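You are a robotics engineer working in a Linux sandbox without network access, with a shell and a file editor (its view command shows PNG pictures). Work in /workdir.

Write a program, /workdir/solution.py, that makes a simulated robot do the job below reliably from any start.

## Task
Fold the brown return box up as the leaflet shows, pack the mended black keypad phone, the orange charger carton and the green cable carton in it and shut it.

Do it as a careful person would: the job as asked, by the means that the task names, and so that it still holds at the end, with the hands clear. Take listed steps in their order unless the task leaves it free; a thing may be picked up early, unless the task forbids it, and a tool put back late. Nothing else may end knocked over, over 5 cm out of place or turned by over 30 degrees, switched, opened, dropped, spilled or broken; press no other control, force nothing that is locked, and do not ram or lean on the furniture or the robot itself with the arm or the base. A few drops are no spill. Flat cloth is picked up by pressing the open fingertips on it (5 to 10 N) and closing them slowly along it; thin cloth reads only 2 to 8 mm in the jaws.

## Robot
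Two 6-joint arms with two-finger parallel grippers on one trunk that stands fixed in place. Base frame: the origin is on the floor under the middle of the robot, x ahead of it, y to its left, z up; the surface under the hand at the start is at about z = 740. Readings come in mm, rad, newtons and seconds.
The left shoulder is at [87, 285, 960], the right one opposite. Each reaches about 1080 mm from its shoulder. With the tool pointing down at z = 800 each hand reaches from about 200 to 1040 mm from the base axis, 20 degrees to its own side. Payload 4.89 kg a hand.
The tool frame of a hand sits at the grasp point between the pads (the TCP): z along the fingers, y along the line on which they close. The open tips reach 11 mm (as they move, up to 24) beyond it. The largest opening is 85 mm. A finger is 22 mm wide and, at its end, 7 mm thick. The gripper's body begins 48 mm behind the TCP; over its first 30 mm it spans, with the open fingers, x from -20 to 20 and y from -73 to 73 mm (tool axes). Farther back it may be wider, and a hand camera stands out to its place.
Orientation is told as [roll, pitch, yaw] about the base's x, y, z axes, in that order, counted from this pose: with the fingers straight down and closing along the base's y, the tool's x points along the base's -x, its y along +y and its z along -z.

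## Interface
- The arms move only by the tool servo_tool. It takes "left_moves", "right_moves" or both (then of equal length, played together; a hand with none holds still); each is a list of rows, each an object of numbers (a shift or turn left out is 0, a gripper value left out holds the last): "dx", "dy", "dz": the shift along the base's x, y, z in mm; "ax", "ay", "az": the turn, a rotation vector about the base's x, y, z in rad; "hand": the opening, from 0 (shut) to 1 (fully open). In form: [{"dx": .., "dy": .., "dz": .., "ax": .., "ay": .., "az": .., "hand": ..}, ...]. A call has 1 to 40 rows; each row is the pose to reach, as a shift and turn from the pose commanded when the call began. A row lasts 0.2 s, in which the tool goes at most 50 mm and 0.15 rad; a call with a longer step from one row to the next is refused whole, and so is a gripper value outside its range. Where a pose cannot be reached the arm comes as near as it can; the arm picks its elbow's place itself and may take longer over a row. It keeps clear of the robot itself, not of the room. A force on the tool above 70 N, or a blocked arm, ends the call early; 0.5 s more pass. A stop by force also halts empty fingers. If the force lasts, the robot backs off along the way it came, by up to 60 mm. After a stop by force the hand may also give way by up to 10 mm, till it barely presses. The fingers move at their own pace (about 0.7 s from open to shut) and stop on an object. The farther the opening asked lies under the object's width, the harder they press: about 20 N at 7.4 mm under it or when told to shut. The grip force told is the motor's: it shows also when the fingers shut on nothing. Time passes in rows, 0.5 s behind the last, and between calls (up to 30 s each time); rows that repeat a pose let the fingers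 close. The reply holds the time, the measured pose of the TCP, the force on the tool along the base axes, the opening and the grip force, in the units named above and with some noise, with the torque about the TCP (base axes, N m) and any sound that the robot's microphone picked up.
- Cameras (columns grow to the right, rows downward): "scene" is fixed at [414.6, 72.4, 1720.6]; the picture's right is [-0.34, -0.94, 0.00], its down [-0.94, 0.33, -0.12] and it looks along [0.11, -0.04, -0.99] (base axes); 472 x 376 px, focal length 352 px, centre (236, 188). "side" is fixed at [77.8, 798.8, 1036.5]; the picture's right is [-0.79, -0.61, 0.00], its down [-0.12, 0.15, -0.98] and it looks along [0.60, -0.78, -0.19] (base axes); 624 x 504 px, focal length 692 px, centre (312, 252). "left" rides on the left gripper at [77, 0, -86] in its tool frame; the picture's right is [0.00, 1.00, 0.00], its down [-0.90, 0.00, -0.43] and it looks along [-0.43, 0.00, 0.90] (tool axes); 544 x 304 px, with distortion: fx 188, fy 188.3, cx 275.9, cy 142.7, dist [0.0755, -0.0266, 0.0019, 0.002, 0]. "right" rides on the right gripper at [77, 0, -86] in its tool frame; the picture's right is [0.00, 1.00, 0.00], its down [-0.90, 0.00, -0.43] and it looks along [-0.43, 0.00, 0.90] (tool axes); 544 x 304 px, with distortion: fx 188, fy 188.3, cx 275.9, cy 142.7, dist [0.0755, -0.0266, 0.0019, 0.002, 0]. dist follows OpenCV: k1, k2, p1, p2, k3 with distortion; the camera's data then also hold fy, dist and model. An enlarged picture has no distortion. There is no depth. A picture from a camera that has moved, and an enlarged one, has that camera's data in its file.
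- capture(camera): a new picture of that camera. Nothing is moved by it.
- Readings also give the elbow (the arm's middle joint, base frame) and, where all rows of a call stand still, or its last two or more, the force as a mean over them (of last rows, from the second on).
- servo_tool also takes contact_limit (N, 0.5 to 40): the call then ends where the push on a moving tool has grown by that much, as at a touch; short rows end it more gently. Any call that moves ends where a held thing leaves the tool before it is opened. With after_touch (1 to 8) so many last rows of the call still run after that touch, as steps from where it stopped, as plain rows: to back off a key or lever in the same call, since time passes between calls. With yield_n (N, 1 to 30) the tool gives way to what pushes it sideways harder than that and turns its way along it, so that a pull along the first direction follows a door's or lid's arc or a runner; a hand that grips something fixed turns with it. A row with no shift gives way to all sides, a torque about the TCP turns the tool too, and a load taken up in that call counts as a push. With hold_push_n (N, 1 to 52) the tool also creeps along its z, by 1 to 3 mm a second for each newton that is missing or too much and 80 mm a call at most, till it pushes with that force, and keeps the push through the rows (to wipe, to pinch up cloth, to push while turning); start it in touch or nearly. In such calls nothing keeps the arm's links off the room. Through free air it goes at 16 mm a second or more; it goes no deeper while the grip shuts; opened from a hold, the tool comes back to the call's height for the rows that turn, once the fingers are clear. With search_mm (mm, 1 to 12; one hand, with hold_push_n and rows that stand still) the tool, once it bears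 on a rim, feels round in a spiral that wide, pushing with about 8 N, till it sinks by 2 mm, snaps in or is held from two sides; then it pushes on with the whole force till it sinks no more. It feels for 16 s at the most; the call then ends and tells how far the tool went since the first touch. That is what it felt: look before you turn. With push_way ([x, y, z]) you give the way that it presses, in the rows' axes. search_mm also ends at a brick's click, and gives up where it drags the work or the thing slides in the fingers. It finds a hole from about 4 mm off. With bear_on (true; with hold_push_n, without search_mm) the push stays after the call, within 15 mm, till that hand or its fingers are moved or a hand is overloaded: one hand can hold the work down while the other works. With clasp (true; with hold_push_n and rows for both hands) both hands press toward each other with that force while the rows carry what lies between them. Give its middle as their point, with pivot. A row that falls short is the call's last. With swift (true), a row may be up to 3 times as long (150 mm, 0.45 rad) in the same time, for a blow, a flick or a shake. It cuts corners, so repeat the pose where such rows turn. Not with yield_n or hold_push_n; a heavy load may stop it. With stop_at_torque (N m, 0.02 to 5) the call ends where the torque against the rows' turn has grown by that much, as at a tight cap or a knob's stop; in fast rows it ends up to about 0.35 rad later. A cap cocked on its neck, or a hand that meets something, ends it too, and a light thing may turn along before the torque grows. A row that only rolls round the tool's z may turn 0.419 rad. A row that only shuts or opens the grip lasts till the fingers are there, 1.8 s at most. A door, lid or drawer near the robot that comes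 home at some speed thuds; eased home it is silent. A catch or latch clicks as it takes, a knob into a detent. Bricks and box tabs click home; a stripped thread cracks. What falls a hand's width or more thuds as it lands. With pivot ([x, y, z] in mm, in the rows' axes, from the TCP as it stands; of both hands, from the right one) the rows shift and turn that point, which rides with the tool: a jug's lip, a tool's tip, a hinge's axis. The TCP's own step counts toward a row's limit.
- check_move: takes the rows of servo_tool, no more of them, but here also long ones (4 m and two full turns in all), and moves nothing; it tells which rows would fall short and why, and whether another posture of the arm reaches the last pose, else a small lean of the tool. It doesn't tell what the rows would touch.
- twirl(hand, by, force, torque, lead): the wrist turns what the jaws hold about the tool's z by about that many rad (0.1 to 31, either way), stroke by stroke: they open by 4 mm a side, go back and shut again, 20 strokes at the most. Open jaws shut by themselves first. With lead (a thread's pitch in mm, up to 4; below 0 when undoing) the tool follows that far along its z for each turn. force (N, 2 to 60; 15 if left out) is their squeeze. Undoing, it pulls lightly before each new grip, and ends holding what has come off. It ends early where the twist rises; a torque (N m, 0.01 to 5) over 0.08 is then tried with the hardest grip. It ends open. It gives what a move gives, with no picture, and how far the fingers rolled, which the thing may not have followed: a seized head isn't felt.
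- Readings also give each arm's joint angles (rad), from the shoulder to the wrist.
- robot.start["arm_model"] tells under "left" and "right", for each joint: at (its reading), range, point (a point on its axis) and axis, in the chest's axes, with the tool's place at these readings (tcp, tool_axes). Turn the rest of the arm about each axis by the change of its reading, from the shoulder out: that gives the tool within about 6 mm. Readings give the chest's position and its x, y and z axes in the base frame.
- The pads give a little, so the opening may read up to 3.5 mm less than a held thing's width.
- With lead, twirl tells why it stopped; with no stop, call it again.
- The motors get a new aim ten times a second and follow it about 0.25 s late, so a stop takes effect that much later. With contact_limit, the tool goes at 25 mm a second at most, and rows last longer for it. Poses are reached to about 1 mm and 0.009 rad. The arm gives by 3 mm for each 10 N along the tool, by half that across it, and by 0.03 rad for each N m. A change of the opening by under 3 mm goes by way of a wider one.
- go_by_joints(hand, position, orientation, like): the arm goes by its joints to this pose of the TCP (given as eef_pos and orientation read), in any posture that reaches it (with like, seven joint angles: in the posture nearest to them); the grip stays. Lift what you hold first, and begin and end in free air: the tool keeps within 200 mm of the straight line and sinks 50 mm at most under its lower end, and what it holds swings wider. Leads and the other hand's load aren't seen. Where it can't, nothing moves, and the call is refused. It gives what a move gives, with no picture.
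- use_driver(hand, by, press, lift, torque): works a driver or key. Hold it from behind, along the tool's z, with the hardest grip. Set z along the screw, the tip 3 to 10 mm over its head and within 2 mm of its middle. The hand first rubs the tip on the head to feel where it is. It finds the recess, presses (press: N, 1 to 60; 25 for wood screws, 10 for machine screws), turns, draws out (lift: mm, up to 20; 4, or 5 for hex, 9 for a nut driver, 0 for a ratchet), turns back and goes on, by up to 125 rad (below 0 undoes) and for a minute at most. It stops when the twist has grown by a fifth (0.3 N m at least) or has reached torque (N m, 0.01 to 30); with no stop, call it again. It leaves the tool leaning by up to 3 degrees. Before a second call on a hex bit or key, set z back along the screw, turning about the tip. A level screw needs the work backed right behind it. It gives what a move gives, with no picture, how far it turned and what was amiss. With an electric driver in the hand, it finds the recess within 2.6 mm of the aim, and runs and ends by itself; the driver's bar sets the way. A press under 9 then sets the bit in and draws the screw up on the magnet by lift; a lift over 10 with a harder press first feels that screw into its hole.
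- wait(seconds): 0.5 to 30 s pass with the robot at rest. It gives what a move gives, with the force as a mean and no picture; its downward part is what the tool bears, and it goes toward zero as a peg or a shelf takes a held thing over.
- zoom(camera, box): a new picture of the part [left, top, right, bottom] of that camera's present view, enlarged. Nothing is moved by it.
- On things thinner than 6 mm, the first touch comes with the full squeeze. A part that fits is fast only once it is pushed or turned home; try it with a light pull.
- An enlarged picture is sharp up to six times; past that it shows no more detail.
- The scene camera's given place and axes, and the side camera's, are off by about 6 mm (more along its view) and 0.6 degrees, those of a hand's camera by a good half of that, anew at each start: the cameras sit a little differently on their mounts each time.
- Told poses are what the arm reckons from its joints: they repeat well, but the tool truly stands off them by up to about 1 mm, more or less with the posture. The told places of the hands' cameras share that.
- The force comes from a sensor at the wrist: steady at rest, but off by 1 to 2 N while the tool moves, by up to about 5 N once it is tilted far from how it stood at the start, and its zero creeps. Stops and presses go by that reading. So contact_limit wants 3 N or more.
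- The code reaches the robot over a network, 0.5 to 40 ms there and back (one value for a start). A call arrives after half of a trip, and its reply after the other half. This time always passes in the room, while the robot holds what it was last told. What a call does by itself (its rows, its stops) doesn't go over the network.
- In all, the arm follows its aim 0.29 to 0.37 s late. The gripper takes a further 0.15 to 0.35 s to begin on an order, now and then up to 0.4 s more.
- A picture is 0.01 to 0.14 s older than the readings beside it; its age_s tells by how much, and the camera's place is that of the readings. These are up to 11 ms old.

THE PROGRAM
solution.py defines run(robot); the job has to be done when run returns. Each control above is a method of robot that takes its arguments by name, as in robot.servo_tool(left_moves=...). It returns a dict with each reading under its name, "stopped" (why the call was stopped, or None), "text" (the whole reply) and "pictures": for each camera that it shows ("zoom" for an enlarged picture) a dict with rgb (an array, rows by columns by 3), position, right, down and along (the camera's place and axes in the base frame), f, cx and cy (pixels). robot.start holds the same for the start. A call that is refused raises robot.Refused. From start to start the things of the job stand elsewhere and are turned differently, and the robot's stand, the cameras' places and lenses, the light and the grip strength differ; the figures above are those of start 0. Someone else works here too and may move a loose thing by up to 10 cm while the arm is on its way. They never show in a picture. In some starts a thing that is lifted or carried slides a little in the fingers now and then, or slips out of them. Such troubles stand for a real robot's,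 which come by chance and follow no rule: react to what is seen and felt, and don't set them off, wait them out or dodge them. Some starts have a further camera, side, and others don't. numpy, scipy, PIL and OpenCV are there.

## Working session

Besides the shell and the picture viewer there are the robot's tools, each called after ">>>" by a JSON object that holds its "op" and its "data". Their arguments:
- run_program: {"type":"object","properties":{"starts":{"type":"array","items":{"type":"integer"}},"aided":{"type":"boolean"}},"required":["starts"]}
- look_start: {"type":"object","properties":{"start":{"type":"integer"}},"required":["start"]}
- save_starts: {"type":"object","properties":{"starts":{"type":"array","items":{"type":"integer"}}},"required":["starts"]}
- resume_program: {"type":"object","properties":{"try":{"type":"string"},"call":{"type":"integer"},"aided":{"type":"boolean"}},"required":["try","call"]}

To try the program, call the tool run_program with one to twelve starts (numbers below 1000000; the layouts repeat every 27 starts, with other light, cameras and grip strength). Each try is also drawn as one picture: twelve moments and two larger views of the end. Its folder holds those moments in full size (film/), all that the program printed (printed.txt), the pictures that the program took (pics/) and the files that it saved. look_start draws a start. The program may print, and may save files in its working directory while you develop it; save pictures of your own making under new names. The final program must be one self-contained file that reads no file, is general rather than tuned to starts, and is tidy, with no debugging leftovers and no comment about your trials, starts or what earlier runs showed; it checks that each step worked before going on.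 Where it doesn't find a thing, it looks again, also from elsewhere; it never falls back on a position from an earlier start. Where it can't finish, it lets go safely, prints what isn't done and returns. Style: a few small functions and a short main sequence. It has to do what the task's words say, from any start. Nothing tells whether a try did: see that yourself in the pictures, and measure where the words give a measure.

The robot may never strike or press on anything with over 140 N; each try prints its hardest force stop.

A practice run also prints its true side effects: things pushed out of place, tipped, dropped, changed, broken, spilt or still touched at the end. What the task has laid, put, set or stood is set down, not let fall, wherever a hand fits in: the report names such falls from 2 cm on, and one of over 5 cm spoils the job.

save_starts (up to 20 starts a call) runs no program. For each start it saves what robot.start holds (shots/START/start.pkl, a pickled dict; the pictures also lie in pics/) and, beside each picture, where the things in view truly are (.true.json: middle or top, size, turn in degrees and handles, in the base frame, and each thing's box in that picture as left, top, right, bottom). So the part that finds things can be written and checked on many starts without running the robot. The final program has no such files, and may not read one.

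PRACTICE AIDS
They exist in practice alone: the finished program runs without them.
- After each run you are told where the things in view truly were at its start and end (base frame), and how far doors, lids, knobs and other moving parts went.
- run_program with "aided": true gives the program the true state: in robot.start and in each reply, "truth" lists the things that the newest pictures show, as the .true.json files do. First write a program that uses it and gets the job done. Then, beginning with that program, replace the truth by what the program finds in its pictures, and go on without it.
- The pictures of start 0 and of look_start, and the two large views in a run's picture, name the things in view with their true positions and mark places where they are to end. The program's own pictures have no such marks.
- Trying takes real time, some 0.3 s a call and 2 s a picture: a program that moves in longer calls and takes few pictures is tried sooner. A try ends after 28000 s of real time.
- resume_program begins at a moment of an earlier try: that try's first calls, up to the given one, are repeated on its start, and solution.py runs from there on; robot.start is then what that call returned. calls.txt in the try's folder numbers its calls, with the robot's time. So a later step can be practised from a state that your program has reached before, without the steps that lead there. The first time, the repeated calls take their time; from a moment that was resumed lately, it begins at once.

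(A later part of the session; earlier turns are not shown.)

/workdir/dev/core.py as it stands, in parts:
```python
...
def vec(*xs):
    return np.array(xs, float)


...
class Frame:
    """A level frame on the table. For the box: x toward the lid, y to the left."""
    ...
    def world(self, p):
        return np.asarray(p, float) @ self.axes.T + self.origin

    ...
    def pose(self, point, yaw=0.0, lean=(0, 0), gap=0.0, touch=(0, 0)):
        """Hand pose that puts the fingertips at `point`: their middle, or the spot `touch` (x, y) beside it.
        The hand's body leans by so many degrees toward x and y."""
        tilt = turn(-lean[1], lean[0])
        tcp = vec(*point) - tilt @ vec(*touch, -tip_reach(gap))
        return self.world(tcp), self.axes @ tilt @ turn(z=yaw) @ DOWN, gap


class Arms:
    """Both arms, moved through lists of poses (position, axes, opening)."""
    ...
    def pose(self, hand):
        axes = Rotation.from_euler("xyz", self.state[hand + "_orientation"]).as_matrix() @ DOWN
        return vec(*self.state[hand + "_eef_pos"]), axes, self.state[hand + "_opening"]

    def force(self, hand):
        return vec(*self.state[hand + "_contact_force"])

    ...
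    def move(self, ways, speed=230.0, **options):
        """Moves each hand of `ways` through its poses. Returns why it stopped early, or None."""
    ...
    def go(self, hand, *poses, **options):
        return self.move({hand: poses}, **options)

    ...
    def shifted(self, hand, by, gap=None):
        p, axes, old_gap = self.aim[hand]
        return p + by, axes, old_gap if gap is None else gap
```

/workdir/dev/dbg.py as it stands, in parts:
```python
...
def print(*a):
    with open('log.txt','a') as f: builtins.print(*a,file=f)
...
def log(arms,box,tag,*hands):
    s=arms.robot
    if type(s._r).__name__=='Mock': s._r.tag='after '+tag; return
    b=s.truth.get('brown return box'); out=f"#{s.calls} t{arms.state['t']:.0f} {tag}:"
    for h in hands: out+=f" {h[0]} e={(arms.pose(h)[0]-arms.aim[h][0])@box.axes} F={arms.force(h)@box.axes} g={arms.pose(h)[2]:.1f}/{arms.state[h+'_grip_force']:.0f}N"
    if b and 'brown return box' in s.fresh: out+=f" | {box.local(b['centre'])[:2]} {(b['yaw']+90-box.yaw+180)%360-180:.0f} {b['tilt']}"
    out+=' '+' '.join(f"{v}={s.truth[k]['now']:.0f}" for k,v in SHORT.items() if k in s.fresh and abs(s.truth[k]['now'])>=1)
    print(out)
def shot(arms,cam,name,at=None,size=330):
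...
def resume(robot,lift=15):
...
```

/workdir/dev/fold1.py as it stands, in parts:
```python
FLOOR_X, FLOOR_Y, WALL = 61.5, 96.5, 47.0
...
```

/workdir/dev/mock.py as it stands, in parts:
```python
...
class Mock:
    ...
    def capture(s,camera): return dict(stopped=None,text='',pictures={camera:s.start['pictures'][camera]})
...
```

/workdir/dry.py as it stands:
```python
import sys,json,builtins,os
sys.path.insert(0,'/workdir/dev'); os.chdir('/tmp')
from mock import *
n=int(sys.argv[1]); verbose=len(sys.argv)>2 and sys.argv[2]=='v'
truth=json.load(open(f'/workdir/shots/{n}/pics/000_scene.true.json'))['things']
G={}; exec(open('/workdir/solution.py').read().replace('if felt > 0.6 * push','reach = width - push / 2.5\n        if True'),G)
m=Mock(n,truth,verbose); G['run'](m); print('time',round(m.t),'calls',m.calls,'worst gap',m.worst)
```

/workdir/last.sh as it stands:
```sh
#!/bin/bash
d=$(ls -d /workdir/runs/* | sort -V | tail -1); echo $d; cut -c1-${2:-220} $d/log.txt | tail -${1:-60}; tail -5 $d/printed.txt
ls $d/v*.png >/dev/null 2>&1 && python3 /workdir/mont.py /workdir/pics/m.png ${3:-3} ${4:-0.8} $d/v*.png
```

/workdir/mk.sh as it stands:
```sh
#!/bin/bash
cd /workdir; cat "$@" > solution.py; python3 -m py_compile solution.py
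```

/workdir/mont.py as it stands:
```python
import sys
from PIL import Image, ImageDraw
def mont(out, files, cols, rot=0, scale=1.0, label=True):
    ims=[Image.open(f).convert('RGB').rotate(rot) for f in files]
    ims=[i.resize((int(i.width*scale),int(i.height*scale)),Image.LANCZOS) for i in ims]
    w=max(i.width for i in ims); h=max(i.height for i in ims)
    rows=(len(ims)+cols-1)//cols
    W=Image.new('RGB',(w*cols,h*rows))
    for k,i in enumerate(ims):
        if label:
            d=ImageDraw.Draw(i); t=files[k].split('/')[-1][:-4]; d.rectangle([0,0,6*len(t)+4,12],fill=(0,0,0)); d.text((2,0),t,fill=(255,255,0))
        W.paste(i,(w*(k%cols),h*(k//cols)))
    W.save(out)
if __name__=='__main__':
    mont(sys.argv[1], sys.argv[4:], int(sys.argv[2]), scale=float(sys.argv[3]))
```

```bash
cd /workdir; cat dev/mock.py dev/boxm.py; ls runs | tail -30; cat runs/031*/log.txt | cut -c1-220
```

```text
"""Offline kinematic stand-in for the robot: reach, joint limits and clearances."""
import pickle, numpy as np, sys
from scipy.spatial.transform import Rotation as Rot
R0=np.diag([-1.,1,-1])
def tip_len(g): return float(np.interp(g,[0,20,40,60,85],[24,23.8,22,18.5,11]))
def seg(a,b,r,n=None):
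    a=np.array(a,float); b=np.array(b,float); n=n or max(2,int(np.linalg.norm(b-a)/r*1.2)+1)
    return [[*(a+(b-a)*t),r] for t in np.linspace(0,1,n)]
def hand_spheres(g):
    t=tip_len(g); S=[]; k=g/85
    for s in (-1,1):
        for x in (-7,0,7): S+=seg((x,s*(g/2+4),t-4),(x,s*(g/2+4),t-34),4)
        for x in (-7,7):
            S+=seg((x,s*(g/2+9),t-36),(x,s*(g/2+25.5),t-51),6.5)
            S+=seg((x,s*(g/2+25.5),t-51),(x,s*(55.5+6.6*k),-64-24*k),6.5)
        for x in (-13,0,13): S+=seg((x,s*(g/2+7.5),t-44.5),(x,s*13,-77),6.5)
        S+=seg((0,s*(55.5+6.6*k),-64-24*k),(0,s*30,-84),9)
        S+=seg((0,s*14,-95),(0,s*14,-110),29)
    S+=seg((0,0,-112),(0,0,-190),43)
    S+=[[82,0,-97,21]]+seg((75,0,-105),(40,0,-130),8)+[[-50,0,-125,20]]
    return np.array(S)
class Arm:
    def __init__(s,m,chest):
        s.idx=[0,1,3,4,5,6]; s.at=np.array(m['at'])[s.idx]; s.rng=np.array(m['range'])[s.idx]
        s.P=np.array(m['point'])[s.idx]+chest; s.A=np.array(m['axis'])[s.idx]; s.A/=np.linalg.norm(s.A,axis=1)[:,None]
        s.tcp=np.array(m['tcp'])+chest; s.R=np.array(m['tool_axes']).T; s.q=s.at.copy()
    def fk(s,q):
        R=np.eye(3); t=np.zeros(3); P=[];A=[]
        for i in range(6):
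            p=R@s.P[i]+t; a=R@s.A[i]; P.append(p); A.append(a)
            Q=Rot.from_rotvec(a*(q[i]-s.at[i])).as_matrix(); R=Q@R; t=Q@(t-p)+p
        return R@s.tcp+t,R@s.R,np.array(P),np.array(A)
    def ik(s,p,R):
        q=s.q.copy()
        for _ in range(30):
            x,Q,P,A=s.fk(q); e=np.r_[p-x,300*Rot.from_matrix(R@Q.T).as_rotvec()]
            if np.abs(e).max()<0.05: break
            J=np.r_[np.cross(A,x-P).T,300*A.T]
            q=np.clip(q+np.clip(np.linalg.solve(J.T@J+25*np.eye(6),J.T@e),-.3,.3),*s.rng.T)
        s.q=q; return np.abs(e).max()
    def spheres(s,g):
        x,R,P,A=s.fk(s.q); H=hand_spheres(g); H=np.c_[H[:,:3]@R.T+x,H[:,3]]
        w2=x-R[:,2]*242; z=R[:,2]; a=(P[4]-w2)/np.linalg.norm(P[4]-w2); b=(P[4]-P[3])/np.linalg.norm(P[4]-P[3])
        L=seg(w2+z*45,w2-z*25,43)+seg(w2,P[4]+a*25,43)+seg(P[4],P[3]-b*20,45)+seg(P[3],P[2],45)+seg(P[2],P[2]+b*130,60)+seg(P[2]+b*135,P[1],58)
        return H,np.array(L)
def gap(A,B):
    D=np.linalg.norm(A[:,None,:3]-B[None,:,:3],axis=2)-A[:,None,3]-B[None,:,3]
    i,j=np.unravel_index(D.argmin(),D.shape); return D[i,j],A[i,:3]
class Refused(Exception): pass
class Mock:
    Refused=Refused
    def __init__(s,n,truth=None,verbose=True):
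        s.start=pickle.load(open(f'/workdir/shots/{n}/start.pkl','rb')); s.t=0; s.calls=0; s.verbose=verbose
        if truth: s.start['truth']=truth
        ch=np.array(s.start['chest position']); s.arm={h:Arm(s.start['arm_model'][h],ch) for h in ('left','right')}
        s.cmd={h:(np.array(s.start[h+'_eef_pos']),R0.copy()) for h in s.arm}; s.g={h:85. for h in s.arm}
        s.extra=None; s.tag=''; s.worst=(1e9,'')
    def reply(s,stopped=None):
        r=dict(stopped=stopped,t=s.t,text='',pictures={})
        for h,(p,R) in s.cmd.items():
            r[h+'_eef_pos']=list(p); r[h+'_orientation']=list(Rot.from_matrix(R@R0.T).as_euler('xyz')); r[h+'_contact_force']=[0,0,0]
            r[h+'_wrist_torque']=[0,0,0]; r[h+'_opening']=s.g[h]; r[h+'_grip_force']=0; r[h+'_joint angles']=list(np.insert(s.arm[h].q,2,0))
        return r
    def servo_tool(s,left_moves=None,right_moves=None,contact_limit=None,swift=False,**kw):
        mv={h:m for h,m in (('left',left_moves),('right',right_moves)) if m}; c0=dict(s.cmd); s.calls+=1
        n=len(next(iter(mv.values()))); assert n<=40 and all(len(m)==n for m in mv.values())
        mg=(1e9,0); low=1e9; err=0; stopped=None; ex=(1e9,'')
        for i in range(n):
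            dt=0.2
            for h,m in mv.items():
                r=m[i]; p=c0[h][0]+[r.get(k,0) for k in('dx','dy','dz')]; R=Rot.from_rotvec([r.get(k,0) for k in('ax','ay','az')]).as_matrix()@c0[h][1]
                d=np.linalg.norm(p-s.cmd[h][0]); rv=Rot.from_matrix(R@s.cmd[h][1].T).as_rotvec(); a=np.linalg.norm(rv); k=3 if swift else 1
                roll=d<1e-6 and np.linalg.norm(np.cross(rv,R[:,2]))<1e-6
                if d>50*k+1e-6 or a>(0.419 if roll else 0.15*k)+1e-6: raise Refused(f'step {d} {a}')
                if contact_limit: dt=max(dt,d/25)
                if 'hand' in r: s.g[h]=r['hand']*85
                s.cmd[h]=(p,R); err=max(err,s.arm[h].ik(p,R))
            s.t+=dt
            S={h:s.arm[h].spheres(s.g[h]) for h in s.arm}
            g=gap(np.r_[S['left'][0],S['left'][1]],np.r_[S['right'][0],S['right'][1]])
            if g[0]<mg[0]: mg=g
            for h in mv:
                A=np.r_[S[h][0],S[h][1]]; big=A[A[:,3]>4.5]; low=min(low,(big[:,2]-big[:,3]).min()-740)
                if s.extra:
                    e=s.extra(A)
                    if e[0]<ex[0]: ex=e
                if contact_limit and (A[:,2]-A[:,3]).min()<740.4 and mv[h][-1].get('dz',0)<-1: stopped='touch'
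            if stopped: break
        s.t+=0.5
        if mg[0]<s.worst[0]: s.worst=(mg[0],s.tag)
        lim=min(min((a.q-a.rng[:,0]).min(),(a.rng[:,1]-a.q).min()) for a in s.arm.values())
        flag=(' HANDS' if mg[0]<10 else '')+(' REACH' if err>1 else '')+(' LOW' if low<6 else '')+(' LIMIT' if lim<0.1 else '')+(' THING' if ex[0]<3 else '')
        if s.verbose or flag: print(f'{s.calls:3d} t={s.t:5.1f} {s.tag:22s} {"".join(h[0] for h in mv):2s} n={n:2d} gap={mg[0]:4.0f} low={low:4.0f} lim={lim:.2f} w2={[round(float(a.q[4]),2) for a in s.arm.values()]}'+(f' ex={ex[0]:.0f} {ex[1]}' if s.extra else '')+flag)
        return s.reply(stopped)
    def wait(s,seconds): s.t+=seconds; return s.reply()
    def capture(s,camera): return dict(stopped=None,text='',pictures={camera:s.start['pictures'][camera]})
    def zoom(s,camera,box): return dict(stopped=None,text='',pictures={'zoom':s.start['pictures'][camera]})
"""Kinematic model of the box (dev): sample points of each panel for given crease angles."""
import numpy as np, cv2
from scipy.spatial.transform import Rotation as Rot
def rect(x0,x1,y0,y1): return [(x0,y0),(x1,y0),(x1,y1),(x0,y1)]
mir=lambda P:[(x,-y) for x,y in P]
WING=[(215,93),(199,130.7),(157,130.7),(142.7,123.3),(129.3,114.5),(121,106.4),(116.7,100),(115,93)]
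BE=[(58.5,100),(112.7,100),(112.7,131),(93,141.8),(58.5,141.8)]
FE=[(-58.5,100),(-117.7,100),(-117.7,131),(-97.5,141.8),(-58.5,141.8)]
# name: parent, hinge point, axis, outline
P={'floor':(None,None,None,rect(-61.5,61.5,-96.5,96.5)),
'LS':('floor',(0,96.5),(1,0),rect(-58.5,58.5,96.5,143.7)),'RS':('floor',(0,-96.5),(-1,0),rect(-58.5,58.5,-143.7,-96.5)),
'LBE':('LS',(58.2,0),(0,-1),BE),'RBE':('RS',(58.2,0),(0,-1),mir(BE)),'LFE':('LS',(-58.2,0),(0,1),FE),'RFE':('RS',(-58.2,0),(0,1),mir(FE)),
'FW':('floor',(-61.5,0),(0,1),rect(-108.6,-61.5,-98.7,98.7)),'WT':('FW',(-108.6,0),(0,1),rect(-115.6,-108.6,-94,94)),'IW':('WT',(-115.6,0),(0,1),rect(-160.4,-115.6,-91,91)),
'BW':('floor',(61.5,0),(0,-1),rect(61.5,108.5,-96.5,96.5)),'LID':('BW',(108.5,0),(0,-1),rect(108.5,221.5,-92.8,92.8)),
'FL':('LID',(221.5,0),(0,-1),[(221.5,-87),(259.7,-74.5),(259.7,74.5),(221.5,87)]),'LW':('LID',(0,92),(1,0),WING),'RW':('LID',(0,-92),(-1,0),mir(WING))}
def grid(poly,step=2.5):
    poly=np.array(poly,np.float32); lo,hi=poly.min(0),poly.max(0)
    G=[(x,y) for x in np.arange(lo[0],hi[0],step) for y in np.arange(lo[1],hi[1],step) if cv2.pointPolygonTest(poly,(float(x),float(y)),False)>=0]
    for a,b in zip(poly,np.roll(poly,-1,0)): G+=list(np.linspace(a,b,int(np.linalg.norm(b-a)/1.5)+2))
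    return np.c_[np.array(G),np.full(len(G),1.5)]
GR={k:grid(v[3]) for k,v in P.items()}
def frames(ang):
    F={}
    for k,(par,h,ax,_) in P.items():
        if par is None: F[k]=(np.eye(3),np.zeros(3)); continue
        R0,t0=F[par]; h=np.array([*h,1.5]); Q=Rot.from_rotvec(np.array([*ax,0.])*np.radians(ang.get(k,0))).as_matrix()
        F[k]=(R0@Q,R0@(h-Q@h)+t0)
    return F
def points(ang): return {k:GR[k]@R.T+t for k,(R,t) in frames(ang).items()}
def outlines(ang): return {k:np.c_[np.array(P[k][3]),np.full(len(P[k][3]),1.5)]@R.T+t for k,(R,t) in frames(ang).items()}
def clear(S,ang,below=8):
    """spheres in the box frame -> {panel: clearance}"""
    from scipy.spatial import cKDTree
    out={}
    for k,pts in points(ang).items():
        d=cKDTree(pts).query(S[:,:3])[0]-S[:,3]-1.5
        if d.min()<below: out[k]=round(float(d.min()),1)
    return out
def draw(name,ang,spheres,scale=2.0):
    from PIL import Image,ImageDraw
    W,H=int(520*scale),int(330*scale); im=Image.new('RGB',(W*2,H),'white'); d=ImageDraw.Draw(im)
    for v,(i,sg,off) in enumerate(((0,1,230),(1,-1,260))):
        f=lambda p:(v*W+(sg*p[i]+off)*scale,H-(p[2]+15)*scale)
        d.line([(v*W,H-15*scale),(v*W+W,H-15*scale)],fill='blue')
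        for S,c in zip(spheres,('red','green','gray')):
            for s in S:
                x,y=f(s); r=s[3]*scale
                if v*W<x<v*W+W: d.ellipse([x-r,y-r,x+r,y+r],outline=c)
        for k,o in outlines(ang).items(): d.line([f(p) for p in [*o,o[0]]],fill='brown',width=2)
    im.save(name)
009_start24
010_start24
011_start24
012_start24
013_start24
014_start24
015_start24
016_start24
017_start24
018_start24
019_start24
020_start24
021_start24
022_start24
023_start24
024_start24
025_start24
026_start24
027_start24
028_start24
029_start24
030_start24
031_start24
032_start24
033_start24
034_start0
034_start14
034_start18
034_start7
034_start8
#4 t131 press: r e=[ 0.1 -0.4  3. ] F=[2.  1.8 5.6] g=0.0/33N | [0. 0.] 0 0 LS=91 RS=91 LFE=93 RFE=93 LBE=90 RBE=87 FW=91 WT=98 IW=38
#5 t134 holder gone: r e=[-0.7  0.2  1.4] F=[0.6 2.3 2.7] g=0.0/33N | [-10.   0.] -1 0 LS=91 RS=91 LFE=91 RFE=91 LBE=90 RBE=86 FW=90 WT=97 IW=31
#6 t135 straddled: l e=[-1.2 -1.1 -0.5] F=[-0.3  0.4 -1. ] g=64.7/0N r e=[-0.8  0.1  1.3] F=[0.  1.9 3.2] g=0.0/33N | [-11.   0.] -1 0 LS=91 RS=91 LFE=90 RFE=90 LBE=90 RBE=86 FW=90 WT=97 IW=31
#7 t137 gap35: l e=[-1.3 -1.2 -0.7] F=[-0.9  0.6 -0.7] g=40.3/21N r e=[-0.7 -0.2  0.4] F=[0.2 1.2 0.2] g=0.0/33N | [-4.  2.] 1 3 LS=91 RS=91 LFE=90 RFE=90 LBE=90 RBE=86 FW=88 WT=93 IW=48 BW=-1
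#8 t138 pusher gone: l e=[-1.3 -1.2 -0.7] F=[-0.6  0.8 -1. ] g=38.9/14N | [-4.  1.] 0 2 LS=91 RS=91 LFE=90 RFE=90 LBE=90 RBE=86 FW=87 WT=86 IW=57 BW=-1
#9 t140 gap26: l e=[-1.2 -1.4 -0.7] F=[-0.4  1.1 -1. ] g=26.9/5N | [-1.  1.] 0 1 LS=90 RS=91 LFE=90 RFE=90 LBE=90 RBE=86 FW=88 WT=78 IW=80 BW=1
#10 t142 gap20: l e=[-1.1 -1.4 -0.5] F=[-0.9 -0.2  0.3] g=20.4/8N | [3. 1.] 0 0 LS=90 RS=91 LFE=90 RFE=90 LBE=89 RBE=86 FW=89 WT=81 IW=86
#11 t143 gap16: l e=[-0.8 -1.3  0. ] F=[-0.8  0.   0.1] g=18.5/12N | [4. 1.] 0 0 LS=90 RS=91 LFE=90 RFE=90 LBE=89 RBE=86 FW=89 WT=78 IW=91
#12 t145 gap12: l e=[-1.  -0.6 -0.3] F=[-1.5 -0.5  0.8] g=15.1/13N | [5. 2.] 0 0 LS=90 RS=90 LFE=90 RFE=90 LBE=89 RBE=86 FW=89 WT=73 IW=100
#13 t146 gap8: l e=[-1.1 -0.4 -0.1] F=[-0.9  0.1 -0.1] g=9.2/23N | [8. 2.] 1 0 LS=90 RS=90 LFE=90 RFE=90 LBE=89 RBE=86 FW=90 WT=70 IW=110
#14 t147 gap1: l e=[-1.  -0.4 -0.1] F=[-1.   0.2 -0.2] g=9.2/22N | [8. 2.] 1 0 LS=90 RS=90 LFE=90 RFE=90 LBE=89 RBE=86 FW=90 WT=70 IW=110
#15 t149 loose: l e=[-0.9 -0.6 -0.9] F=[-1.1  0.4 -0.7] g=11.2/0N | [7. 1.] 0 0 LS=90 RS=90 LFE=90 RFE=90 LBE=89 RBE=86 FW=90 WT=77 IW=102
#16 t150 top54: l e=[-0.9 -0.6 -0.9] F=[-0.8  0.2 -1. ] g=11.2/0N r e=[-0.3 -0.4  0.3] F=[0.7 1.6 0.2] g=0.0/34N | [7. 1.] 0 0 LS=90 RS=90 LFE=90 RFE=90 LBE=89 RBE=86 FW=90 WT=77 IW=102
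   SOUND heard: click, click
#17 t151 top50: l e=[-0.9 -0.6 -0.9] F=[-1.   0.  -0.9] g=11.2/0N r e=[-0.4  0.1  1.7] F=[1.5 1.2 2.2] g=0.0/33N | [7. 2.] 0 0 LS=90 RS=90 LFE=90 RFE=90 LBE=89 RBE=86 FW=90 WT=81 IW=98
#18 t152 top46: l e=[-1.  -0.7 -0.8] F=[-1.   0.1 -0.2] g=11.2/0N r e=[-0.2  0.   4.7] F=[-0.4  0.6 11.1] g=0.0/33N | [7. 2.] 0 0 LS=90 RS=90 LFE=90 RFE=90 LBE=89 RBE=86 FW=90 WT=81 IW=98
#19 t153 top42: l e=[-1.1 -0.6 -0.8] F=[-0.8  0.1 -0.6] g=11.2/0N r e=[ 0.2 -0.1  8.3] F=[-0.1  1.6 17.4] g=0.0/33N | [7. 2.] 0 0 LS=90 RS=90 LFE=90 RFE=90 LBE=89 RBE=86 FW=90 WT=85 IW=94
#20 t154 top39: l e=[-1.2 -0.7 -0.7] F=[-0.8  0.1 -1. ] g=11.2/0N r e=[ 0.5 -0.1 11. ] F=[-0.9 -1.5 22.8] g=0.0/33N | [7. 2.] 0 0 LS=90 RS=90 LFE=90 RFE=90 LBE=89 RBE=86 FW=90 WT=88 IW=91
t: 153.5
left_eef_pos: [516.8, 98.3, 770.8]
left_orientation: [0.002, -0.211, -1.574]
left_contact_force: [-0.8, 0.1, -1.0]
left_wrist_torque: [-0.05, -0.13, 0.03]
left_opening: 11.2
left_grip_force: 0.1
left_joint angles: [0.279, 0.503, 0.0, 2.075, 2.637, 1.368, -1.288]
left_elbow: [255.1, 356.9, 1332.1]
right_eef_pos: [520.0, 17.7, 813.2]
right_orientation: [0.271, -0.003, -0.004]
right_contact_force: [-0.9, -1.5, 22.8]
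right_wrist_torque: [-0.15, 0.07, 0.04]
right_opening: 0.0
right_grip_force: 32.8
right_joint angles: [0.454, 0.534, 0.0, 1.88, 2.538, 1.33, 0.471]
right_elbow: [251.0, -319.0, 1326.0]
right joints allow a turn about the tool's z of: [2.443, -3.491]
chest position: [-0.4, -0.1, 960.0]
chest axes: [[1.0, 0.0, 0.0004], [0.0, 1.0, 0.0001], [-0.0004, -0.0001, 1.0]]
#21 t155 opened: l e=[-1.4 -1.2 -0.9] F=[-0.7  0.4 -0.3] g=40.3/0N r e=[ 0.6  0.  10.9] F=[-0.5 -1.  22.8] g=0.0/33N | [7. 2.] 0 0 LS=90 RS=90 LFE=90 RFE=90 LBE=89 RBE=86 FW=90 WT=88 IW=91
#22 t157 done: l e=[-1.  -1.1 -0.7] F=[-0.3 -0.2 -0.2] g=0.0/30N | [7. 2.] 0 0 LS=90 RS=90 LFE=90 RFE=90 LBE=89 RBE=86 FW=89 WT=88 IW=91
```

View /workdir/start0/pics/000_scene.png

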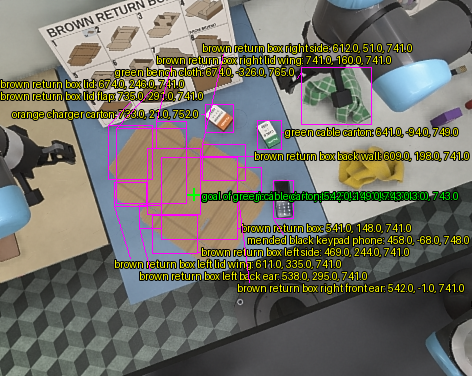

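```bash
cd /workdir; cat > dev/m6.py <<'EOF'
def run(robot):
    robot,arms,box=resume(robot,0)
    old=Frame((560,68,740),0)
    arms.aim['left']=old.pose((15,-5,-5),-90,(20,15))
    arms.aim['right']=old.pose((-FLOOR_X+37,-42,65),0,(0,-15),touch=(11,0))
    if type(robot._r).__name__=='Mock':
        box=Frame((568,69,740),0); ways={h:[p] for h,p in arms.aim.items()}; arms=Arms(robot); arms.move(ways)
    else: robot.capture(camera='side'); shot(arms,'right',None)
    at = lambda away, z: box.pose((-FLOOR_X - away, -42, z), 0, (0, -15), touch=(11, 0))
    arms.go('right', *[at(*spot) for spot in [(-33, 56), (-36, 49), (-44, 47), (-52, 45), (-56,38), (-56, 28), (-54, 20)]], speed=40)
    log(arms, box, f'press', 'right')
    inner = lambda x, z: box.pose((x, -42, z), 0, (12, -12), touch=(-11, 0))
    outer = lambda x, z, y=-38: box.pose((x, y, z), 0, (-15, 26), touch=(11, 0))
    arms.go('left', box.pose((15, 5, 60), -90, (20, 15)), box.pose((0, 60, 90), -90, (10, 20)), box.pose((-50, 90, 90), -45, (0, 20)), outer(-90, 80, 70))
    log(arms, box, 'holder gone', 'right')
    arms.move({'left': [outer(-90, 18, 70)], 'right': [inner(-29.5, 21)]}, speed=100)
    log(arms, box, 'leant', 'right')
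    arms.go('left', outer(-85, 16), speed=200)
    arms.go('left', outer(-63, 16), speed=40)
    log(arms, box, 'backed', 'left', 'right')
    shot(arms,'side','backed',box.world((-50,0,30)),300)
    for (x, z), z2 in [((-31, 17), 16), ((-35, 13), 16), ((-40, 11.5), 16), ((-44, 11.5), 15), ((-48, 12.5), 14), ((-52, 14), 13), ((-56, 15.5), 12), ((-59, 16.5), 12), ((-62, 16.5), 12)]:
        arms.move({'left': [outer(-63, z2)], 'right': [inner(x, z)]}, speed=20)
        log(arms, box, f'in {x}', 'left', 'right')
        if arms.force('right')[0] > 32: break
    shot(arms,'side','in',box.world((-50,0,30)),300)
    arms.move({'left': [outer(-63, 14)], 'right': [inner(x, 11)]}, speed=20)
    log(arms, box, 'down', 'left', 'right')
    arms.move({'left': [outer(-70, 14), outer(-75, 14, 70), outer(-75, 90, 120)], 'right': [inner(-45, 12), inner(-40, 70)]}, speed=100)
    log(arms, box, 'released', 'left', 'right')
    top = lambda z: box.pose((-57, -20, z), 0, (0, -15))
    arms.go('right', top(70))
    for z in (50,46,42,39):
        arms.go('right', top(z), speed=40)
        log(arms, box, f'top{z}', 'right')
    arms.go('right', top(90))
    log(arms, box, 'done', 'right')
    shot(arms,'side','done',box.world((-50,0,30)),300)
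EOF
./mk.sh dev/core.py dev/dbg.py dev/fold1.py dev/m6.py; python3 dry.py 24 v | tail -30
```

```text
  1 t=  2.9                        lr n=12 gap=   5 low=  16 lim=1.01 w2=[1.24, 1.34] HANDS
  2 t=  5.8                        r  n=12 gap=  18 low=  46 lim=1.06 w2=[1.24, 1.33]
  3 t=  9.5 after press            l  n=16 gap=  13 low=  49 lim=0.38 w2=[1.15, 1.33]
  4 t= 10.8 after holder gone      lr n= 4 gap= 105 low=  34 lim=0.36 w2=[1.15, 1.29]
  5 t= 11.9 after leant            l  n= 3 gap=  30 low=  32 lim=0.55 w2=[1.25, 1.29]
  6 t= 13.0 after leant            l  n= 3 gap=  17 low=  32 lim=0.60 w2=[1.24, 1.29]
  7 t= 13.9 after backed           lr n= 2 gap=  13 low=  32 lim=0.60 w2=[1.24, 1.29]
  8 t= 14.8 after in -31           lr n= 2 gap=   8 low=  32 lim=0.60 w2=[1.24, 1.29] HANDS
  9 t= 15.7 after in -35           lr n= 2 gap=   6 low=  32 lim=0.60 w2=[1.24, 1.29] HANDS
 10 t= 16.4 after in -40           lr n= 1 gap=   6 low=  31 lim=0.60 w2=[1.24, 1.29] HANDS
 11 t= 17.3 after in -44           lr n= 2 gap=   7 low=  30 lim=0.60 w2=[1.24, 1.29] HANDS
 12 t= 18.2 after in -48           lr n= 2 gap=   8 low=  29 lim=0.60 w2=[1.24, 1.29] HANDS
 13 t= 19.1 after in -52           lr n= 2 gap=   9 low=  28 lim=0.60 w2=[1.24, 1.29] HANDS
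 14 t= 19.8 after in -56           lr n= 1 gap=   7 low=  28 lim=0.60 w2=[1.24, 1.29] HANDS
 15 t= 20.5 after in -59           lr n= 1 gap=   4 low=  28 lim=0.60 w2=[1.24, 1.29] HANDS
 16 t= 21.4 after in -62           lr n= 2 gap=   3 low=  30 lim=0.60 w2=[1.24, 1.29] HANDS
 17 t= 24.3 after down             lr n=12 gap=   8 low=  30 lim=0.37 w2=[1.11, 1.29] HANDS
 18 t= 25.2 after released         r  n= 2 gap=  94 low=  94 lim=0.37 w2=[1.11, 1.34]
 19 t= 26.3 after released         r  n= 3 gap=  95 low=  76 lim=0.37 w2=[1.11, 1.34]
 20 t= 27.0 after top50            r  n= 1 gap=  97 low=  72 lim=0.37 w2=[1.11, 1.34]
 21 t= 27.7 after top46            r  n= 1 gap=  98 low=  68 lim=0.37 w2=[1.11, 1.34]
 22 t= 28.4 after top42            r  n= 1 gap=  98 low=  65 lim=0.37 w2=[1.11, 1.34]
 23 t= 29.3 after top39            r  n= 2 gap=  92 low=  90 lim=0.37 w2=[1.11, 1.34]
time 29 calls 23 worst gap (np.float64(3.013356982575468), 'after in -62')
```

```bash
cd /workdir; cat > dev/m7.py <<'EOF'
def run(robot):
    robot,arms,box=resume(robot,0)
    old=Frame((560,68,740),0)
    arms.aim['left']=old.pose((15,-5,-5),-90,(20,15))
    arms.aim['right']=old.pose((-FLOOR_X+37,-42,65),0,(0,-15),touch=(11,0))
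    if type(robot._r).__name__=='Mock':
        box=Frame((568,69,740),0); ways={h:[p] for h,p in arms.aim.items()}; arms=Arms(robot); arms.move(ways)
    else: robot.capture(camera='side'); shot(arms,'right',None)
    print(box.origin,box.yaw)
    at = lambda away, z, y=-42: box.pose((-FLOOR_X - away, y, z), 0, (0, -15), touch=(11, 0))
    arms.go('right', *[at(*spot) for spot in [(-33, 56), (-36, 49), (-44, 47), (-52, 45), (-56,38), (-56, 28), (-54, 20)]], speed=40)
    log(arms, box, f'press', 'right','left')
    arms.go('left',arms.shifted('left',vec(0,0,-4)))
    inner = lambda x, z: box.pose((x, -42, z), 0, (0, -15), touch=(-11, 0))
    for (x, z) in [(-31, 15), (-32, 10), (-32, 5), (-37, 4.5), (-41, 4.8), (-45, 6), (-49, 8), (-53, 9.5), (-57, 10), (-60, 10), (-63, 10)]:
        arms.go('right',inner(x, z), speed=20)
        log(arms, box, f'in {x}', 'left', 'right')
        if arms.force('right')[0] > 32: break
    shot(arms,'side','in',box.world((-50,0,30)),300)
    arms.go('right',inner(x, 5), speed=20)
    log(arms, box, 'down', 'left', 'right')
    arms.go('right',inner(-40, 8),inner(-35, 70), speed=100)
    log(arms, box, 'released', 'left', 'right')
    top = lambda z: box.pose((-57, -42, z), 0, (0, -15))
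    arms.go('right', top(70))
    for z in (50,46,42,39):
        arms.go('right', top(z), speed=40)
        log(arms, box, f'top{z}', 'right')
    arms.go('right', top(90))
    log(arms, box, 'done', 'right')
    shot(arms,'side','done',box.world((-50,0,30)),300)
EOF
./mk.sh dev/core.py dev/dbg.py dev/fold1.py dev/m7.py; python3 dry.py 24 v | tail -30
```

```text
  1 t=  2.9                        lr n=12 gap=   5 low=  16 lim=1.01 w2=[1.24, 1.34] HANDS
  2 t=  5.8                        r  n=12 gap=  18 low=  46 lim=1.06 w2=[1.24, 1.33]
  3 t=  6.5 after press            l  n= 1 gap=  20 low=  12 lim=1.06 w2=[1.24, 1.33]
  4 t=  7.4 after press            r  n= 2 gap=  18 low=  41 lim=1.05 w2=[1.24, 1.33]
  5 t=  8.3 after in -31           r  n= 2 gap=  15 low=  36 lim=1.05 w2=[1.24, 1.33]
  6 t=  9.2 after in -32           r  n= 2 gap=  12 low=  31 lim=1.05 w2=[1.24, 1.33]
  7 t= 10.1 after in -32           r  n= 2 gap=  12 low=  30 lim=1.03 w2=[1.24, 1.33]
  8 t= 10.8 after in -37           r  n= 1 gap=  15 low=  31 lim=1.02 w2=[1.24, 1.34]
  9 t= 11.7 after in -41           r  n= 2 gap=  16 low=  31 lim=1.01 w2=[1.24, 1.34]
 10 t= 12.6 after in -45           r  n= 2 gap=  18 low=  33 lim=1.00 w2=[1.24, 1.34]
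 11 t= 13.5 after in -49           r  n= 2 gap=  20 low=  35 lim=1.00 w2=[1.24, 1.34]
 12 t= 14.2 after in -53           r  n= 1 gap=  24 low=  36 lim=0.99 w2=[1.24, 1.34]
 13 t= 14.9 after in -57           r  n= 1 gap=  26 low=  36 lim=0.98 w2=[1.24, 1.34]
 14 t= 15.6 after in -60           r  n= 1 gap=  28 low=  36 lim=0.97 w2=[1.24, 1.34]
 15 t= 16.5 after in -63           r  n= 2 gap=  27 low=  31 lim=0.97 w2=[1.24, 1.34]
 16 t= 18.2 after down             r  n= 6 gap=  16 low=  32 lim=1.06 w2=[1.24, 1.33]
 17 t= 18.9 after released         r  n= 1 gap=  52 low=  96 lim=0.98 w2=[1.24, 1.34]
 18 t= 20.0 after released         r  n= 3 gap=  44 low=  76 lim=0.97 w2=[1.24, 1.34]
 19 t= 20.7 after top50            r  n= 1 gap=  43 low=  72 lim=0.97 w2=[1.24, 1.34]
 20 t= 21.4 after top46            r  n= 1 gap=  41 low=  68 lim=0.97 w2=[1.24, 1.34]
 21 t= 22.1 after top42            r  n= 1 gap=  40 low=  65 lim=0.97 w2=[1.24, 1.34]
 22 t= 23.0 after top39            r  n= 2 gap=  49 low=  90 lim=1.00 w2=[1.24, 1.34]
time 23 calls 22 worst gap (np.float64(5.166772961420808), '')
```

>>> {"op": "resume_program", "data": {"try": "026_start24", "call": 77, "aided": true}}

```text
start 24: the program ran to its end; ended at 152 s after 26 calls; force stops 0; side effects: return box is still touched; picture: runs/035_start24/film.png
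truly, at the start (base frame, mm): brown return box middle [524.0, 34.0, 741.0], turned -95.0 degrees; mended black keypad phone middle [507.0, -213.0, 748.0], turned -139.0 degrees; brown return box inside top [525.0, 34.0, 743.0], turned -95.0 degrees; orange charger carton middle [645.0, -195.0, 752.0], turned 56.0 degrees; green cable carton middle [777.0, -201.0, 749.0], turned -100.0 degrees; brown return box left side middle [535.0, 153.0, 741.0], turned to 0.0 degrees (shut 90.0, open 0.0); brown return box left back ear middle [619.0, 145.0, 741.0], turned to 0.0 degrees (shut 90.0, open 0.0); brown return box back wall middle [609.0, 26.0, 741.0], turned to -0.0 degrees (shut 90.0, open 0.0); brown return box left front ear middle [448.0, 161.0, 741.0], turned to -0.0 degrees (shut 90.0, open 0.0); yellow polishing cloth middle [503.0, -472.0, 760.0], its own corners [[578.0, -421.0, 741.0], [560.0, -513.0, 743.0], [438.0, -547.0, 741.0], [525.0, -409.0, 750.0]], 24% lying open; brown return box front wall middle [439.0, 41.0, 741.0], turned to -0.0 degrees (shut 90.0, open 0.0); brown return box left lid wing middle [701.0, 127.0, 741.0], turned to 0.0 degrees (shut 90.0, open 0.0); brown return box wall top middle [412.0, 44.0, 741.0], turned to -0.0 degrees (shut 90.0, open 0.0); brown return box lid middle [688.0, 19.0, 741.0], turned to -0.0 degrees (shut 90.0, open 0.0); brown return box inner wall middle [386.0, 46.0, 741.0], turned to -0.0 degrees (shut 90.0, open 0.0); green bench cloth middle [724.0, -476.0, 765.0], its own corners [[644.0, -461.0, 755.0], [642.0, -536.0, 745.0], [688.0, -518.0, 767.0], [749.0, -366.0, 741.0]], 22% lying open
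truly, at the end (base frame, mm): brown return box middle [564.0, 68.0, 741.0], turned -93.0 degrees; mended black keypad phone middle [507.0, -213.0, 748.0], turned -139.0 degrees; brown return box inside top [566.0, 68.0, 743.0], turned -93.0 degrees; orange charger carton middle [645.0, -195.0, 752.0], turned 56.0 degrees; green cable carton middle [777.0, -201.0, 749.0], turned -100.0 degrees; brown return box back wall middle [649.0, 64.0, 741.0], turned to 0.2 degrees (shut 90.0, open 0.0); brown return box left back ear middle [625.0, 135.0, 765.0], turned to 89.9 degrees (shut 90.0, open 0.0); brown return box inner wall middle [494.0, 72.0, 793.0], turned to 50.8 degrees (shut 90.0, open 0.0); brown return box right back ear middle [620.0, -5.0, 765.0], turned to 86.7 degrees (shut 90.0, open 0.0); brown return box right front ear middle [501.0, 4.0, 765.0], turned to 87.5 degrees (shut 90.0, open 0.0); brown return box front wall middle [487.0, 72.0, 759.0], turned to 48.6 degrees (shut 90.0, open 0.0); brown return box left side middle [569.0, 164.0, 765.0], turned to 90.5 degrees (shut 90.0, open 0.0); brown return box wall top middle [472.0, 73.0, 780.0], turned to 55.9 degrees (shut 90.0, open 0.0); brown return box right side middle [559.0, -28.0, 765.0], turned to 90.5 degrees (shut 90.0, open 0.0); brown return box left front ear middle [508.0, 138.0, 765.0], turned to 87.5 degrees (shut 90.0, open 0.0); brown return box lid middle [729.0, 60.0, 742.0], turned to -0.1 degrees (shut 90.0, open 0.0)
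truly, parts that move: brown return box left side turns from 90 (shut) to 0 (open) degrees: 0 at the start, 0 to 90.7 on the way, 90.5 at the end; brown return box left back ear turns from 90 (shut) to 0 (open) degrees: 0 at the start, 0 to 90 on the way, 89.9 at the end; brown return box back wall turns from 90 (shut) to 0 (open) degrees: -0 at the start, -0 to 0.2 on the way, 0.2 at the end; brown return box left front ear turns from 90 (shut) to 0 (open) degrees: -0 at the start, -0 to 97.4 on the way, 87.5 at the end; brown return box front wall turns from 90 (shut) to 0 (open) degrees: -0 at the start, -0 to 90.6 on the way, 48.6 at the end; brown return box left lid wing turns from 90 (shut) to 0 (open) degrees: 0 at the start, 0 to 0 on the way, 0 at the end; brown return box wall top turns from 90 (shut) to 0 (open) degrees: -0 at the start, -0 to 98.6 on the way, 55.9 at the end; brown return box lid turns from 90 (shut) to 0 (open) degrees: -0 at the start, -0.1 to -0 on the way, -0.1 at the end
```

```bash
cd /workdir; ./last.sh 40 260
```

```text
/workdir/runs/035_start24
[568.  69. 740.] 0.0
#4 t131 press: r e=[ 0.3 -0.2  3.5] F=[1.7 1.6 6.1] g=0.0/33N l e=[ 2.9 -0.3 10.2] F=[ 0.7  0.8 24.5] g=0.0/32N | [0. 0.] 0 0 LS=91 RS=91 LFE=93 RFE=93 LBE=90 RBE=87 FW=91 WT=99 IW=37
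#6 t133 in -31: l e=[ 3.  -0.3 14.1] F=[-0.9  1.8 32.5] g=0.0/31N r e=[ 0.6 -0.2  3.6] F=[2.1 1.6 5.5] g=0.0/33N | [0. 0.] 0 0 LS=91 RS=91 LFE=91 RFE=92 LBE=90 RBE=87 FW=91 WT=99 IW=44
#7 t134 in -32: l e=[ 2.9 -0.3 14.1] F=[-1.   1.8 32.6] g=0.0/31N r e=[ 0.3 -0.4  3. ] F=[2.3 1.6 4. ] g=0.0/32N | [0. 0.] 0 0 LS=91 RS=91 LFE=91 RFE=91 LBE=90 RBE=87 FW=91 WT=99 IW=50
#8 t135 in -32: l e=[ 2.9 -0.3 14.1] F=[-1.6  1.5 33.5] g=0.0/31N r e=[ 0.6 -0.4  2.5] F=[2.2 1.7 3.8] g=0.0/33N | [0. 0.] 0 0 LS=91 RS=91 LFE=90 RFE=90 LBE=90 RBE=87 FW=90 WT=98 IW=53
#9 t136 in -37: l e=[ 2.9 -0.3 14.1] F=[-1.4  1.4 32.8] g=0.0/31N r e=[ 1.7 -0.4  1.8] F=[7.  1.1 0.1] g=0.0/31N | [0. 0.] 0 0 LS=91 RS=91 LFE=90 RFE=90 LBE=90 RBE=87 FW=90 WT=98 IW=58
#10 t137 in -41: l e=[ 2.7 -0.4 14.1] F=[-2.4  1.6 33.3] g=0.0/31N r e=[ 2.9 -0.4  2.2] F=[11.3  1.3  0.6] g=0.0/31N | [0. 0.] 0 0 LS=91 RS=91 LFE=90 RFE=90 LBE=90 RBE=87 FW=89 WT=97 IW=62
#11 t138 in -45: l e=[ 1.4 -0.5 14. ] F=[-5.9  1.3 35.1] g=0.0/30N r e=[ 4.7 -0.3  1.3] F=[14.6  2.8 -1.8] g=0.0/30N | [-1.  0.] -1 0 LS=91 RS=91 LFE=90 RFE=90 LBE=90 RBE=87 FW=89 WT=96 IW=62
#12 t139 in -49: l e=[ 0.2 -0.8 13.9] F=[-9.2  1.  36. ] g=0.0/31N r e=[ 5.6 -0.3  1.6] F=[17.4  1.9 -3. ] g=0.0/32N | [-3. -1.] -1 0 LS=91 RS=91 LFE=90 RFE=90 LBE=90 RBE=87 FW=89 WT=96 IW=63
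#13 t140 in -53: l e=[-1.3 -1.  14.2] F=[-12.9   0.9  37.1] g=0.0/31N r e=[ 6.1 -0.3  2. ] F=[20.8  3.1 -3. ] g=0.0/31N | [-4. -1.] -2 0 LS=91 RS=91 LFE=90 RFE=90 LBE=90 RBE=87 FW=89 WT=95 IW=65
#14 t141 in -57: l e=[-2.1 -1.5 14.1] F=[-15.7   0.3  37.9] g=0.0/30N r e=[ 5.5 -0.3  3. ] F=[18.6  3.3 -2.3] g=0.0/31N | [-5. -1.] -3 0 LS=91 RS=91 LFE=90 RFE=90 LBE=90 RBE=87 FW=88 WT=85 IW=79
#15 t142 in -60: l e=[-2.1 -1.5 14.1] F=[-15.7   0.   38. ] g=0.0/30N r e=[ 6.2 -0.2  3.4] F=[18.8  3.6 -0.8] g=0.0/31N | [-5. -1.] -3 0 LS=91 RS=91 LFE=90 RFE=90 LBE=90 RBE=87 FW=89 WT=80 IW=87
#16 t142 in -63: l e=[-2.2 -1.5 14.1] F=[-15.9  -0.2  37.7] g=0.0/31N r e=[ 6.8 -0.3  3.6] F=[21.6  3.4  0.1] g=0.0/31N | [-6. -1.] -3 0 LS=91 RS=91 LFE=90 RFE=90 LBE=90 RBE=87 FW=89 WT=75 IW=95
#18 t144 down: l e=[-2.3 -1.6 14.1] F=[-15.4  -0.2  37.4] g=0.0/31N r e=[ 6.4 -0.3  8.5] F=[17.   3.  12.1] g=0.0/30N | [-6. -1.] -3 0 LS=91 RS=91 LFE=90 RFE=90 LBE=90 RBE=87 FW=89 WT=74 IW=96
#19 t146 released: l e=[-1.6 -1.5 14.1] F=[-13.6  -0.7  37.3] g=0.0/31N r e=[-0.1  0.   0.4] F=[0.2 1.4 0.3] g=0.0/33N | [-5. -1.] -3 0 LS=90 RS=90 LFE=88 RFE=88 LBE=90 RBE=87 FW=51 WT=57 IW=51
#21 t149 top50: r e=[-0.6  0.1  2.6] F=[-1.4 -0.9  5.9] g=0.0/33N | [-4. -1.] -3 0 LS=90 RS=90 LFE=88 RFE=88 LBE=90 RBE=87 FW=46 WT=64 IW=59
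#22 t150 top46: r e=[-0.5  0.1  6.1] F=[-0.4 -0.3 13.1] g=0.0/33N | [-4. -1.] -3 0 LS=90 RS=90 LFE=89 RFE=89 LBE=90 RBE=87 FW=47 WT=62 IW=60
#23 t150 top42: r e=[ 0.3 -0.2  9.4] F=[-1.7 -0.9 21.1] g=0.0/33N | [-4. -1.] -3 0 LS=90 RS=90 LFE=92 RFE=92 LBE=90 RBE=87 FW=48 WT=57 IW=66
#24 t151 top39: r e=[ 0.8 -0.2 11.9] F=[-2.5 -1.3 25.9] g=0.0/31N | [-4. -1.] -3 0 LS=90 RS=90 LFE=97 RFE=97 LBE=90 RBE=87 FW=49 WT=54 IW=70
#25 t152 done: r e=[-0.3 -0.5  0.3] F=[0.5 1.4 0.1] g=0.0/33N | [-4. -1.] -3 0 LS=90 RS=90 LFE=88 RFE=88 LBE=90 RBE=87 FW=49 WT=56 IW=51
```

```bash
cd /workdir; python3 - <<'EOF'
s=open('dev/m7.py').read()
a=s.index("    for (x, z) in [(-31, 15)"); b=s.index("    top = lambda z")
s=s[:a]+'''    arms.go('right',inner(-31,15),inner(-32,5),inner(-41,5),inner(-49,8),inner(-57,10),speed=40)
    log(arms, box, f'in', 'left', 'right')
    for (x, z) in [(-63, 11), (-67, 11), (-71, 11), (-75, 11), (-79, 11)]:
        arms.go('right',inner(x, z), speed=20)
        log(arms, box, f'in {x}', 'left', 'right')
        if arms.force('right')[0] > 30: break
    shot(arms,'side','in',box.world((-50,0,30)),300)
    for (x, z) in [(x+6, 9), (x+12, 7), (x+18, 6), (x+24, 6), (x+30, 6)]:
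        arms.go('right',inner(x, z), speed=20)
        log(arms, box, f'out {x}', 'left', 'right')
    arms.go('right',inner(-40, 8),inner(-35, 70), speed=100)
    log(arms, box, 'released', 'left', 'right')
'''+s[b:].replace("box.pose((-57, -42, z)","box.pose((-62, -42, z)")
open('dev/m7.py','w').write(s)
EOF
./mk.sh dev/core.py dev/dbg.py dev/fold1.py dev/m7.py; python3 dry.py 24 | tail -30
```

```text
  1 t=  2.9                        lr n=12 gap=   5 low=  16 lim=1.01 w2=[1.24, 1.34] HANDS
time 23 calls 21 worst gap (np.float64(5.166772961420808), '')
```

>>> {"op": "resume_program", "data": {"try": "026_start24", "call": 77, "aided": true}}

```text
start 24: the program ran to its end; ended at 152 s after 24 calls; force stops 0; side effects: return box is still touched; picture: runs/036_start24/film.png
truly, at the start (base frame, mm): brown return box middle [524.0, 34.0, 741.0], turned -95.0 degrees; mended black keypad phone middle [507.0, -213.0, 748.0], turned -139.0 degrees; brown return box inside top [525.0, 34.0, 743.0], turned -95.0 degrees; orange charger carton middle [645.0, -195.0, 752.0], turned 56.0 degrees; green cable carton middle [777.0, -201.0, 749.0], turned -100.0 degrees; brown return box left side middle [535.0, 153.0, 741.0], turned to 0.0 degrees (shut 90.0, open 0.0); brown return box left back ear middle [619.0, 145.0, 741.0], turned to 0.0 degrees (shut 90.0, open 0.0); brown return box back wall middle [609.0, 26.0, 741.0], turned to -0.0 degrees (shut 90.0, open 0.0); brown return box left front ear middle [448.0, 161.0, 741.0], turned to -0.0 degrees (shut 90.0, open 0.0); yellow polishing cloth middle [503.0, -472.0, 760.0], its own corners [[578.0, -421.0, 741.0], [560.0, -513.0, 743.0], [438.0, -547.0, 741.0], [525.0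, -409.0, 750.0]], 24% lying open; brown return box front wall middle [439.0, 41.0, 741.0], turned to -0.0 degrees (shut 90.0, open 0.0); brown return box left lid wing middle [701.0, 127.0, 741.0], turned to 0.0 degrees (shut 90.0, open 0.0); brown return box wall top middle [412.0, 44.0, 741.0], turned to -0.0 degrees (shut 90.0, open 0.0); brown return box lid middle [688.0, 19.0, 741.0], turned to -0.0 degrees (shut 90.0, open 0.0); brown return box inner wall middle [386.0, 46.0, 741.0], turned to -0.0 degrees (shut 90.0, open 0.0); green bench cloth middle [724.0, -476.0, 765.0], its own corners [[644.0, -461.0, 755.0], [642.0, -536.0, 745.0], [688.0, -518.0, 767.0], [749.0, -366.0, 741.0]], 22% lying open
truly, at the end (base frame, mm): brown return box middle [564.0, 68.0, 741.0], turned -95.0 degrees; mended black keypad phone middle [507.0, -213.0, 748.0], turned -139.0 degrees; brown return box inside top [566.0, 68.0, 743.0], turned -95.0 degrees; orange charger carton middle [645.0, -195.0, 752.0], turned 56.0 degrees; green cable carton middle [777.0, -201.0, 749.0], turned -100.0 degrees; brown return box back wall middle [649.0, 61.0, 741.0], turned to 0.2 degrees (shut 90.0, open 0.0); brown return box inner wall middle [509.0, 72.0, 766.0], turned to 90.4 degrees (shut 90.0, open 0.0); brown return box left back ear middle [628.0, 133.0, 765.0], turned to 89.9 degrees (shut 90.0, open 0.0); brown return box wall top middle [506.0, 73.0, 789.0], turned to 88.7 degrees (shut 90.0, open 0.0); brown return box front wall middle [502.0, 73.0, 765.0], turned to 89.4 degrees (shut 90.0, open 0.0); brown return box right back ear middle [618.0, -7.0, 765.0], turned to 86.6 degrees (shut 90.0, open 0.0); brown return box right front ear middle [500.0, 6.0, 765.0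], turned to 89.6 degrees (shut 90.0, open 0.0); brown return box left side middle [572.0, 164.0, 765.0], turned to 90.6 degrees (shut 90.0, open 0.0); brown return box right side middle [556.0, -28.0, 765.0], turned to 90.6 degrees (shut 90.0, open 0.0); brown return box left front ear middle [511.0, 139.0, 765.0], turned to 89.6 degrees (shut 90.0, open 0.0); brown return box lid middle [729.0, 54.0, 742.0], turned to -0.1 degrees (shut 90.0, open 0.0)
truly, parts that move: brown return box left side turns from 90 (shut) to 0 (open) degrees: 0 at the start, 0 to 90.6 on the way, 90.6 at the end; brown return box left back ear turns from 90 (shut) to 0 (open) degrees: 0 at the start, 0 to 90 on the way, 89.9 at the end; brown return box back wall turns from 90 (shut) to 0 (open) degrees: -0 at the start, -0 to 0.2 on the way, 0.2 at the end; brown return box left front ear turns from 90 (shut) to 0 (open) degrees: -0 at the start, -0 to 92.7 on the way, 89.6 at the end; brown return box front wall turns from 90 (shut) to 0 (open) degrees: -0 at the start, -0 to 90.6 on the way, 89.4 at the end; brown return box left lid wing turns from 90 (shut) to 0 (open) degrees: 0 at the start, 0 to 0 on the way, 0 at the end; brown return box wall top turns from 90 (shut) to 0 (open) degrees: -0 at the start, -0 to 98.5 on the way, 88.7 at the end; brown return box lid turns from 90 (shut) to 0 (open) degrees: -0 at the start, -0.1 to -0 on the way, -0.1 at the end
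```

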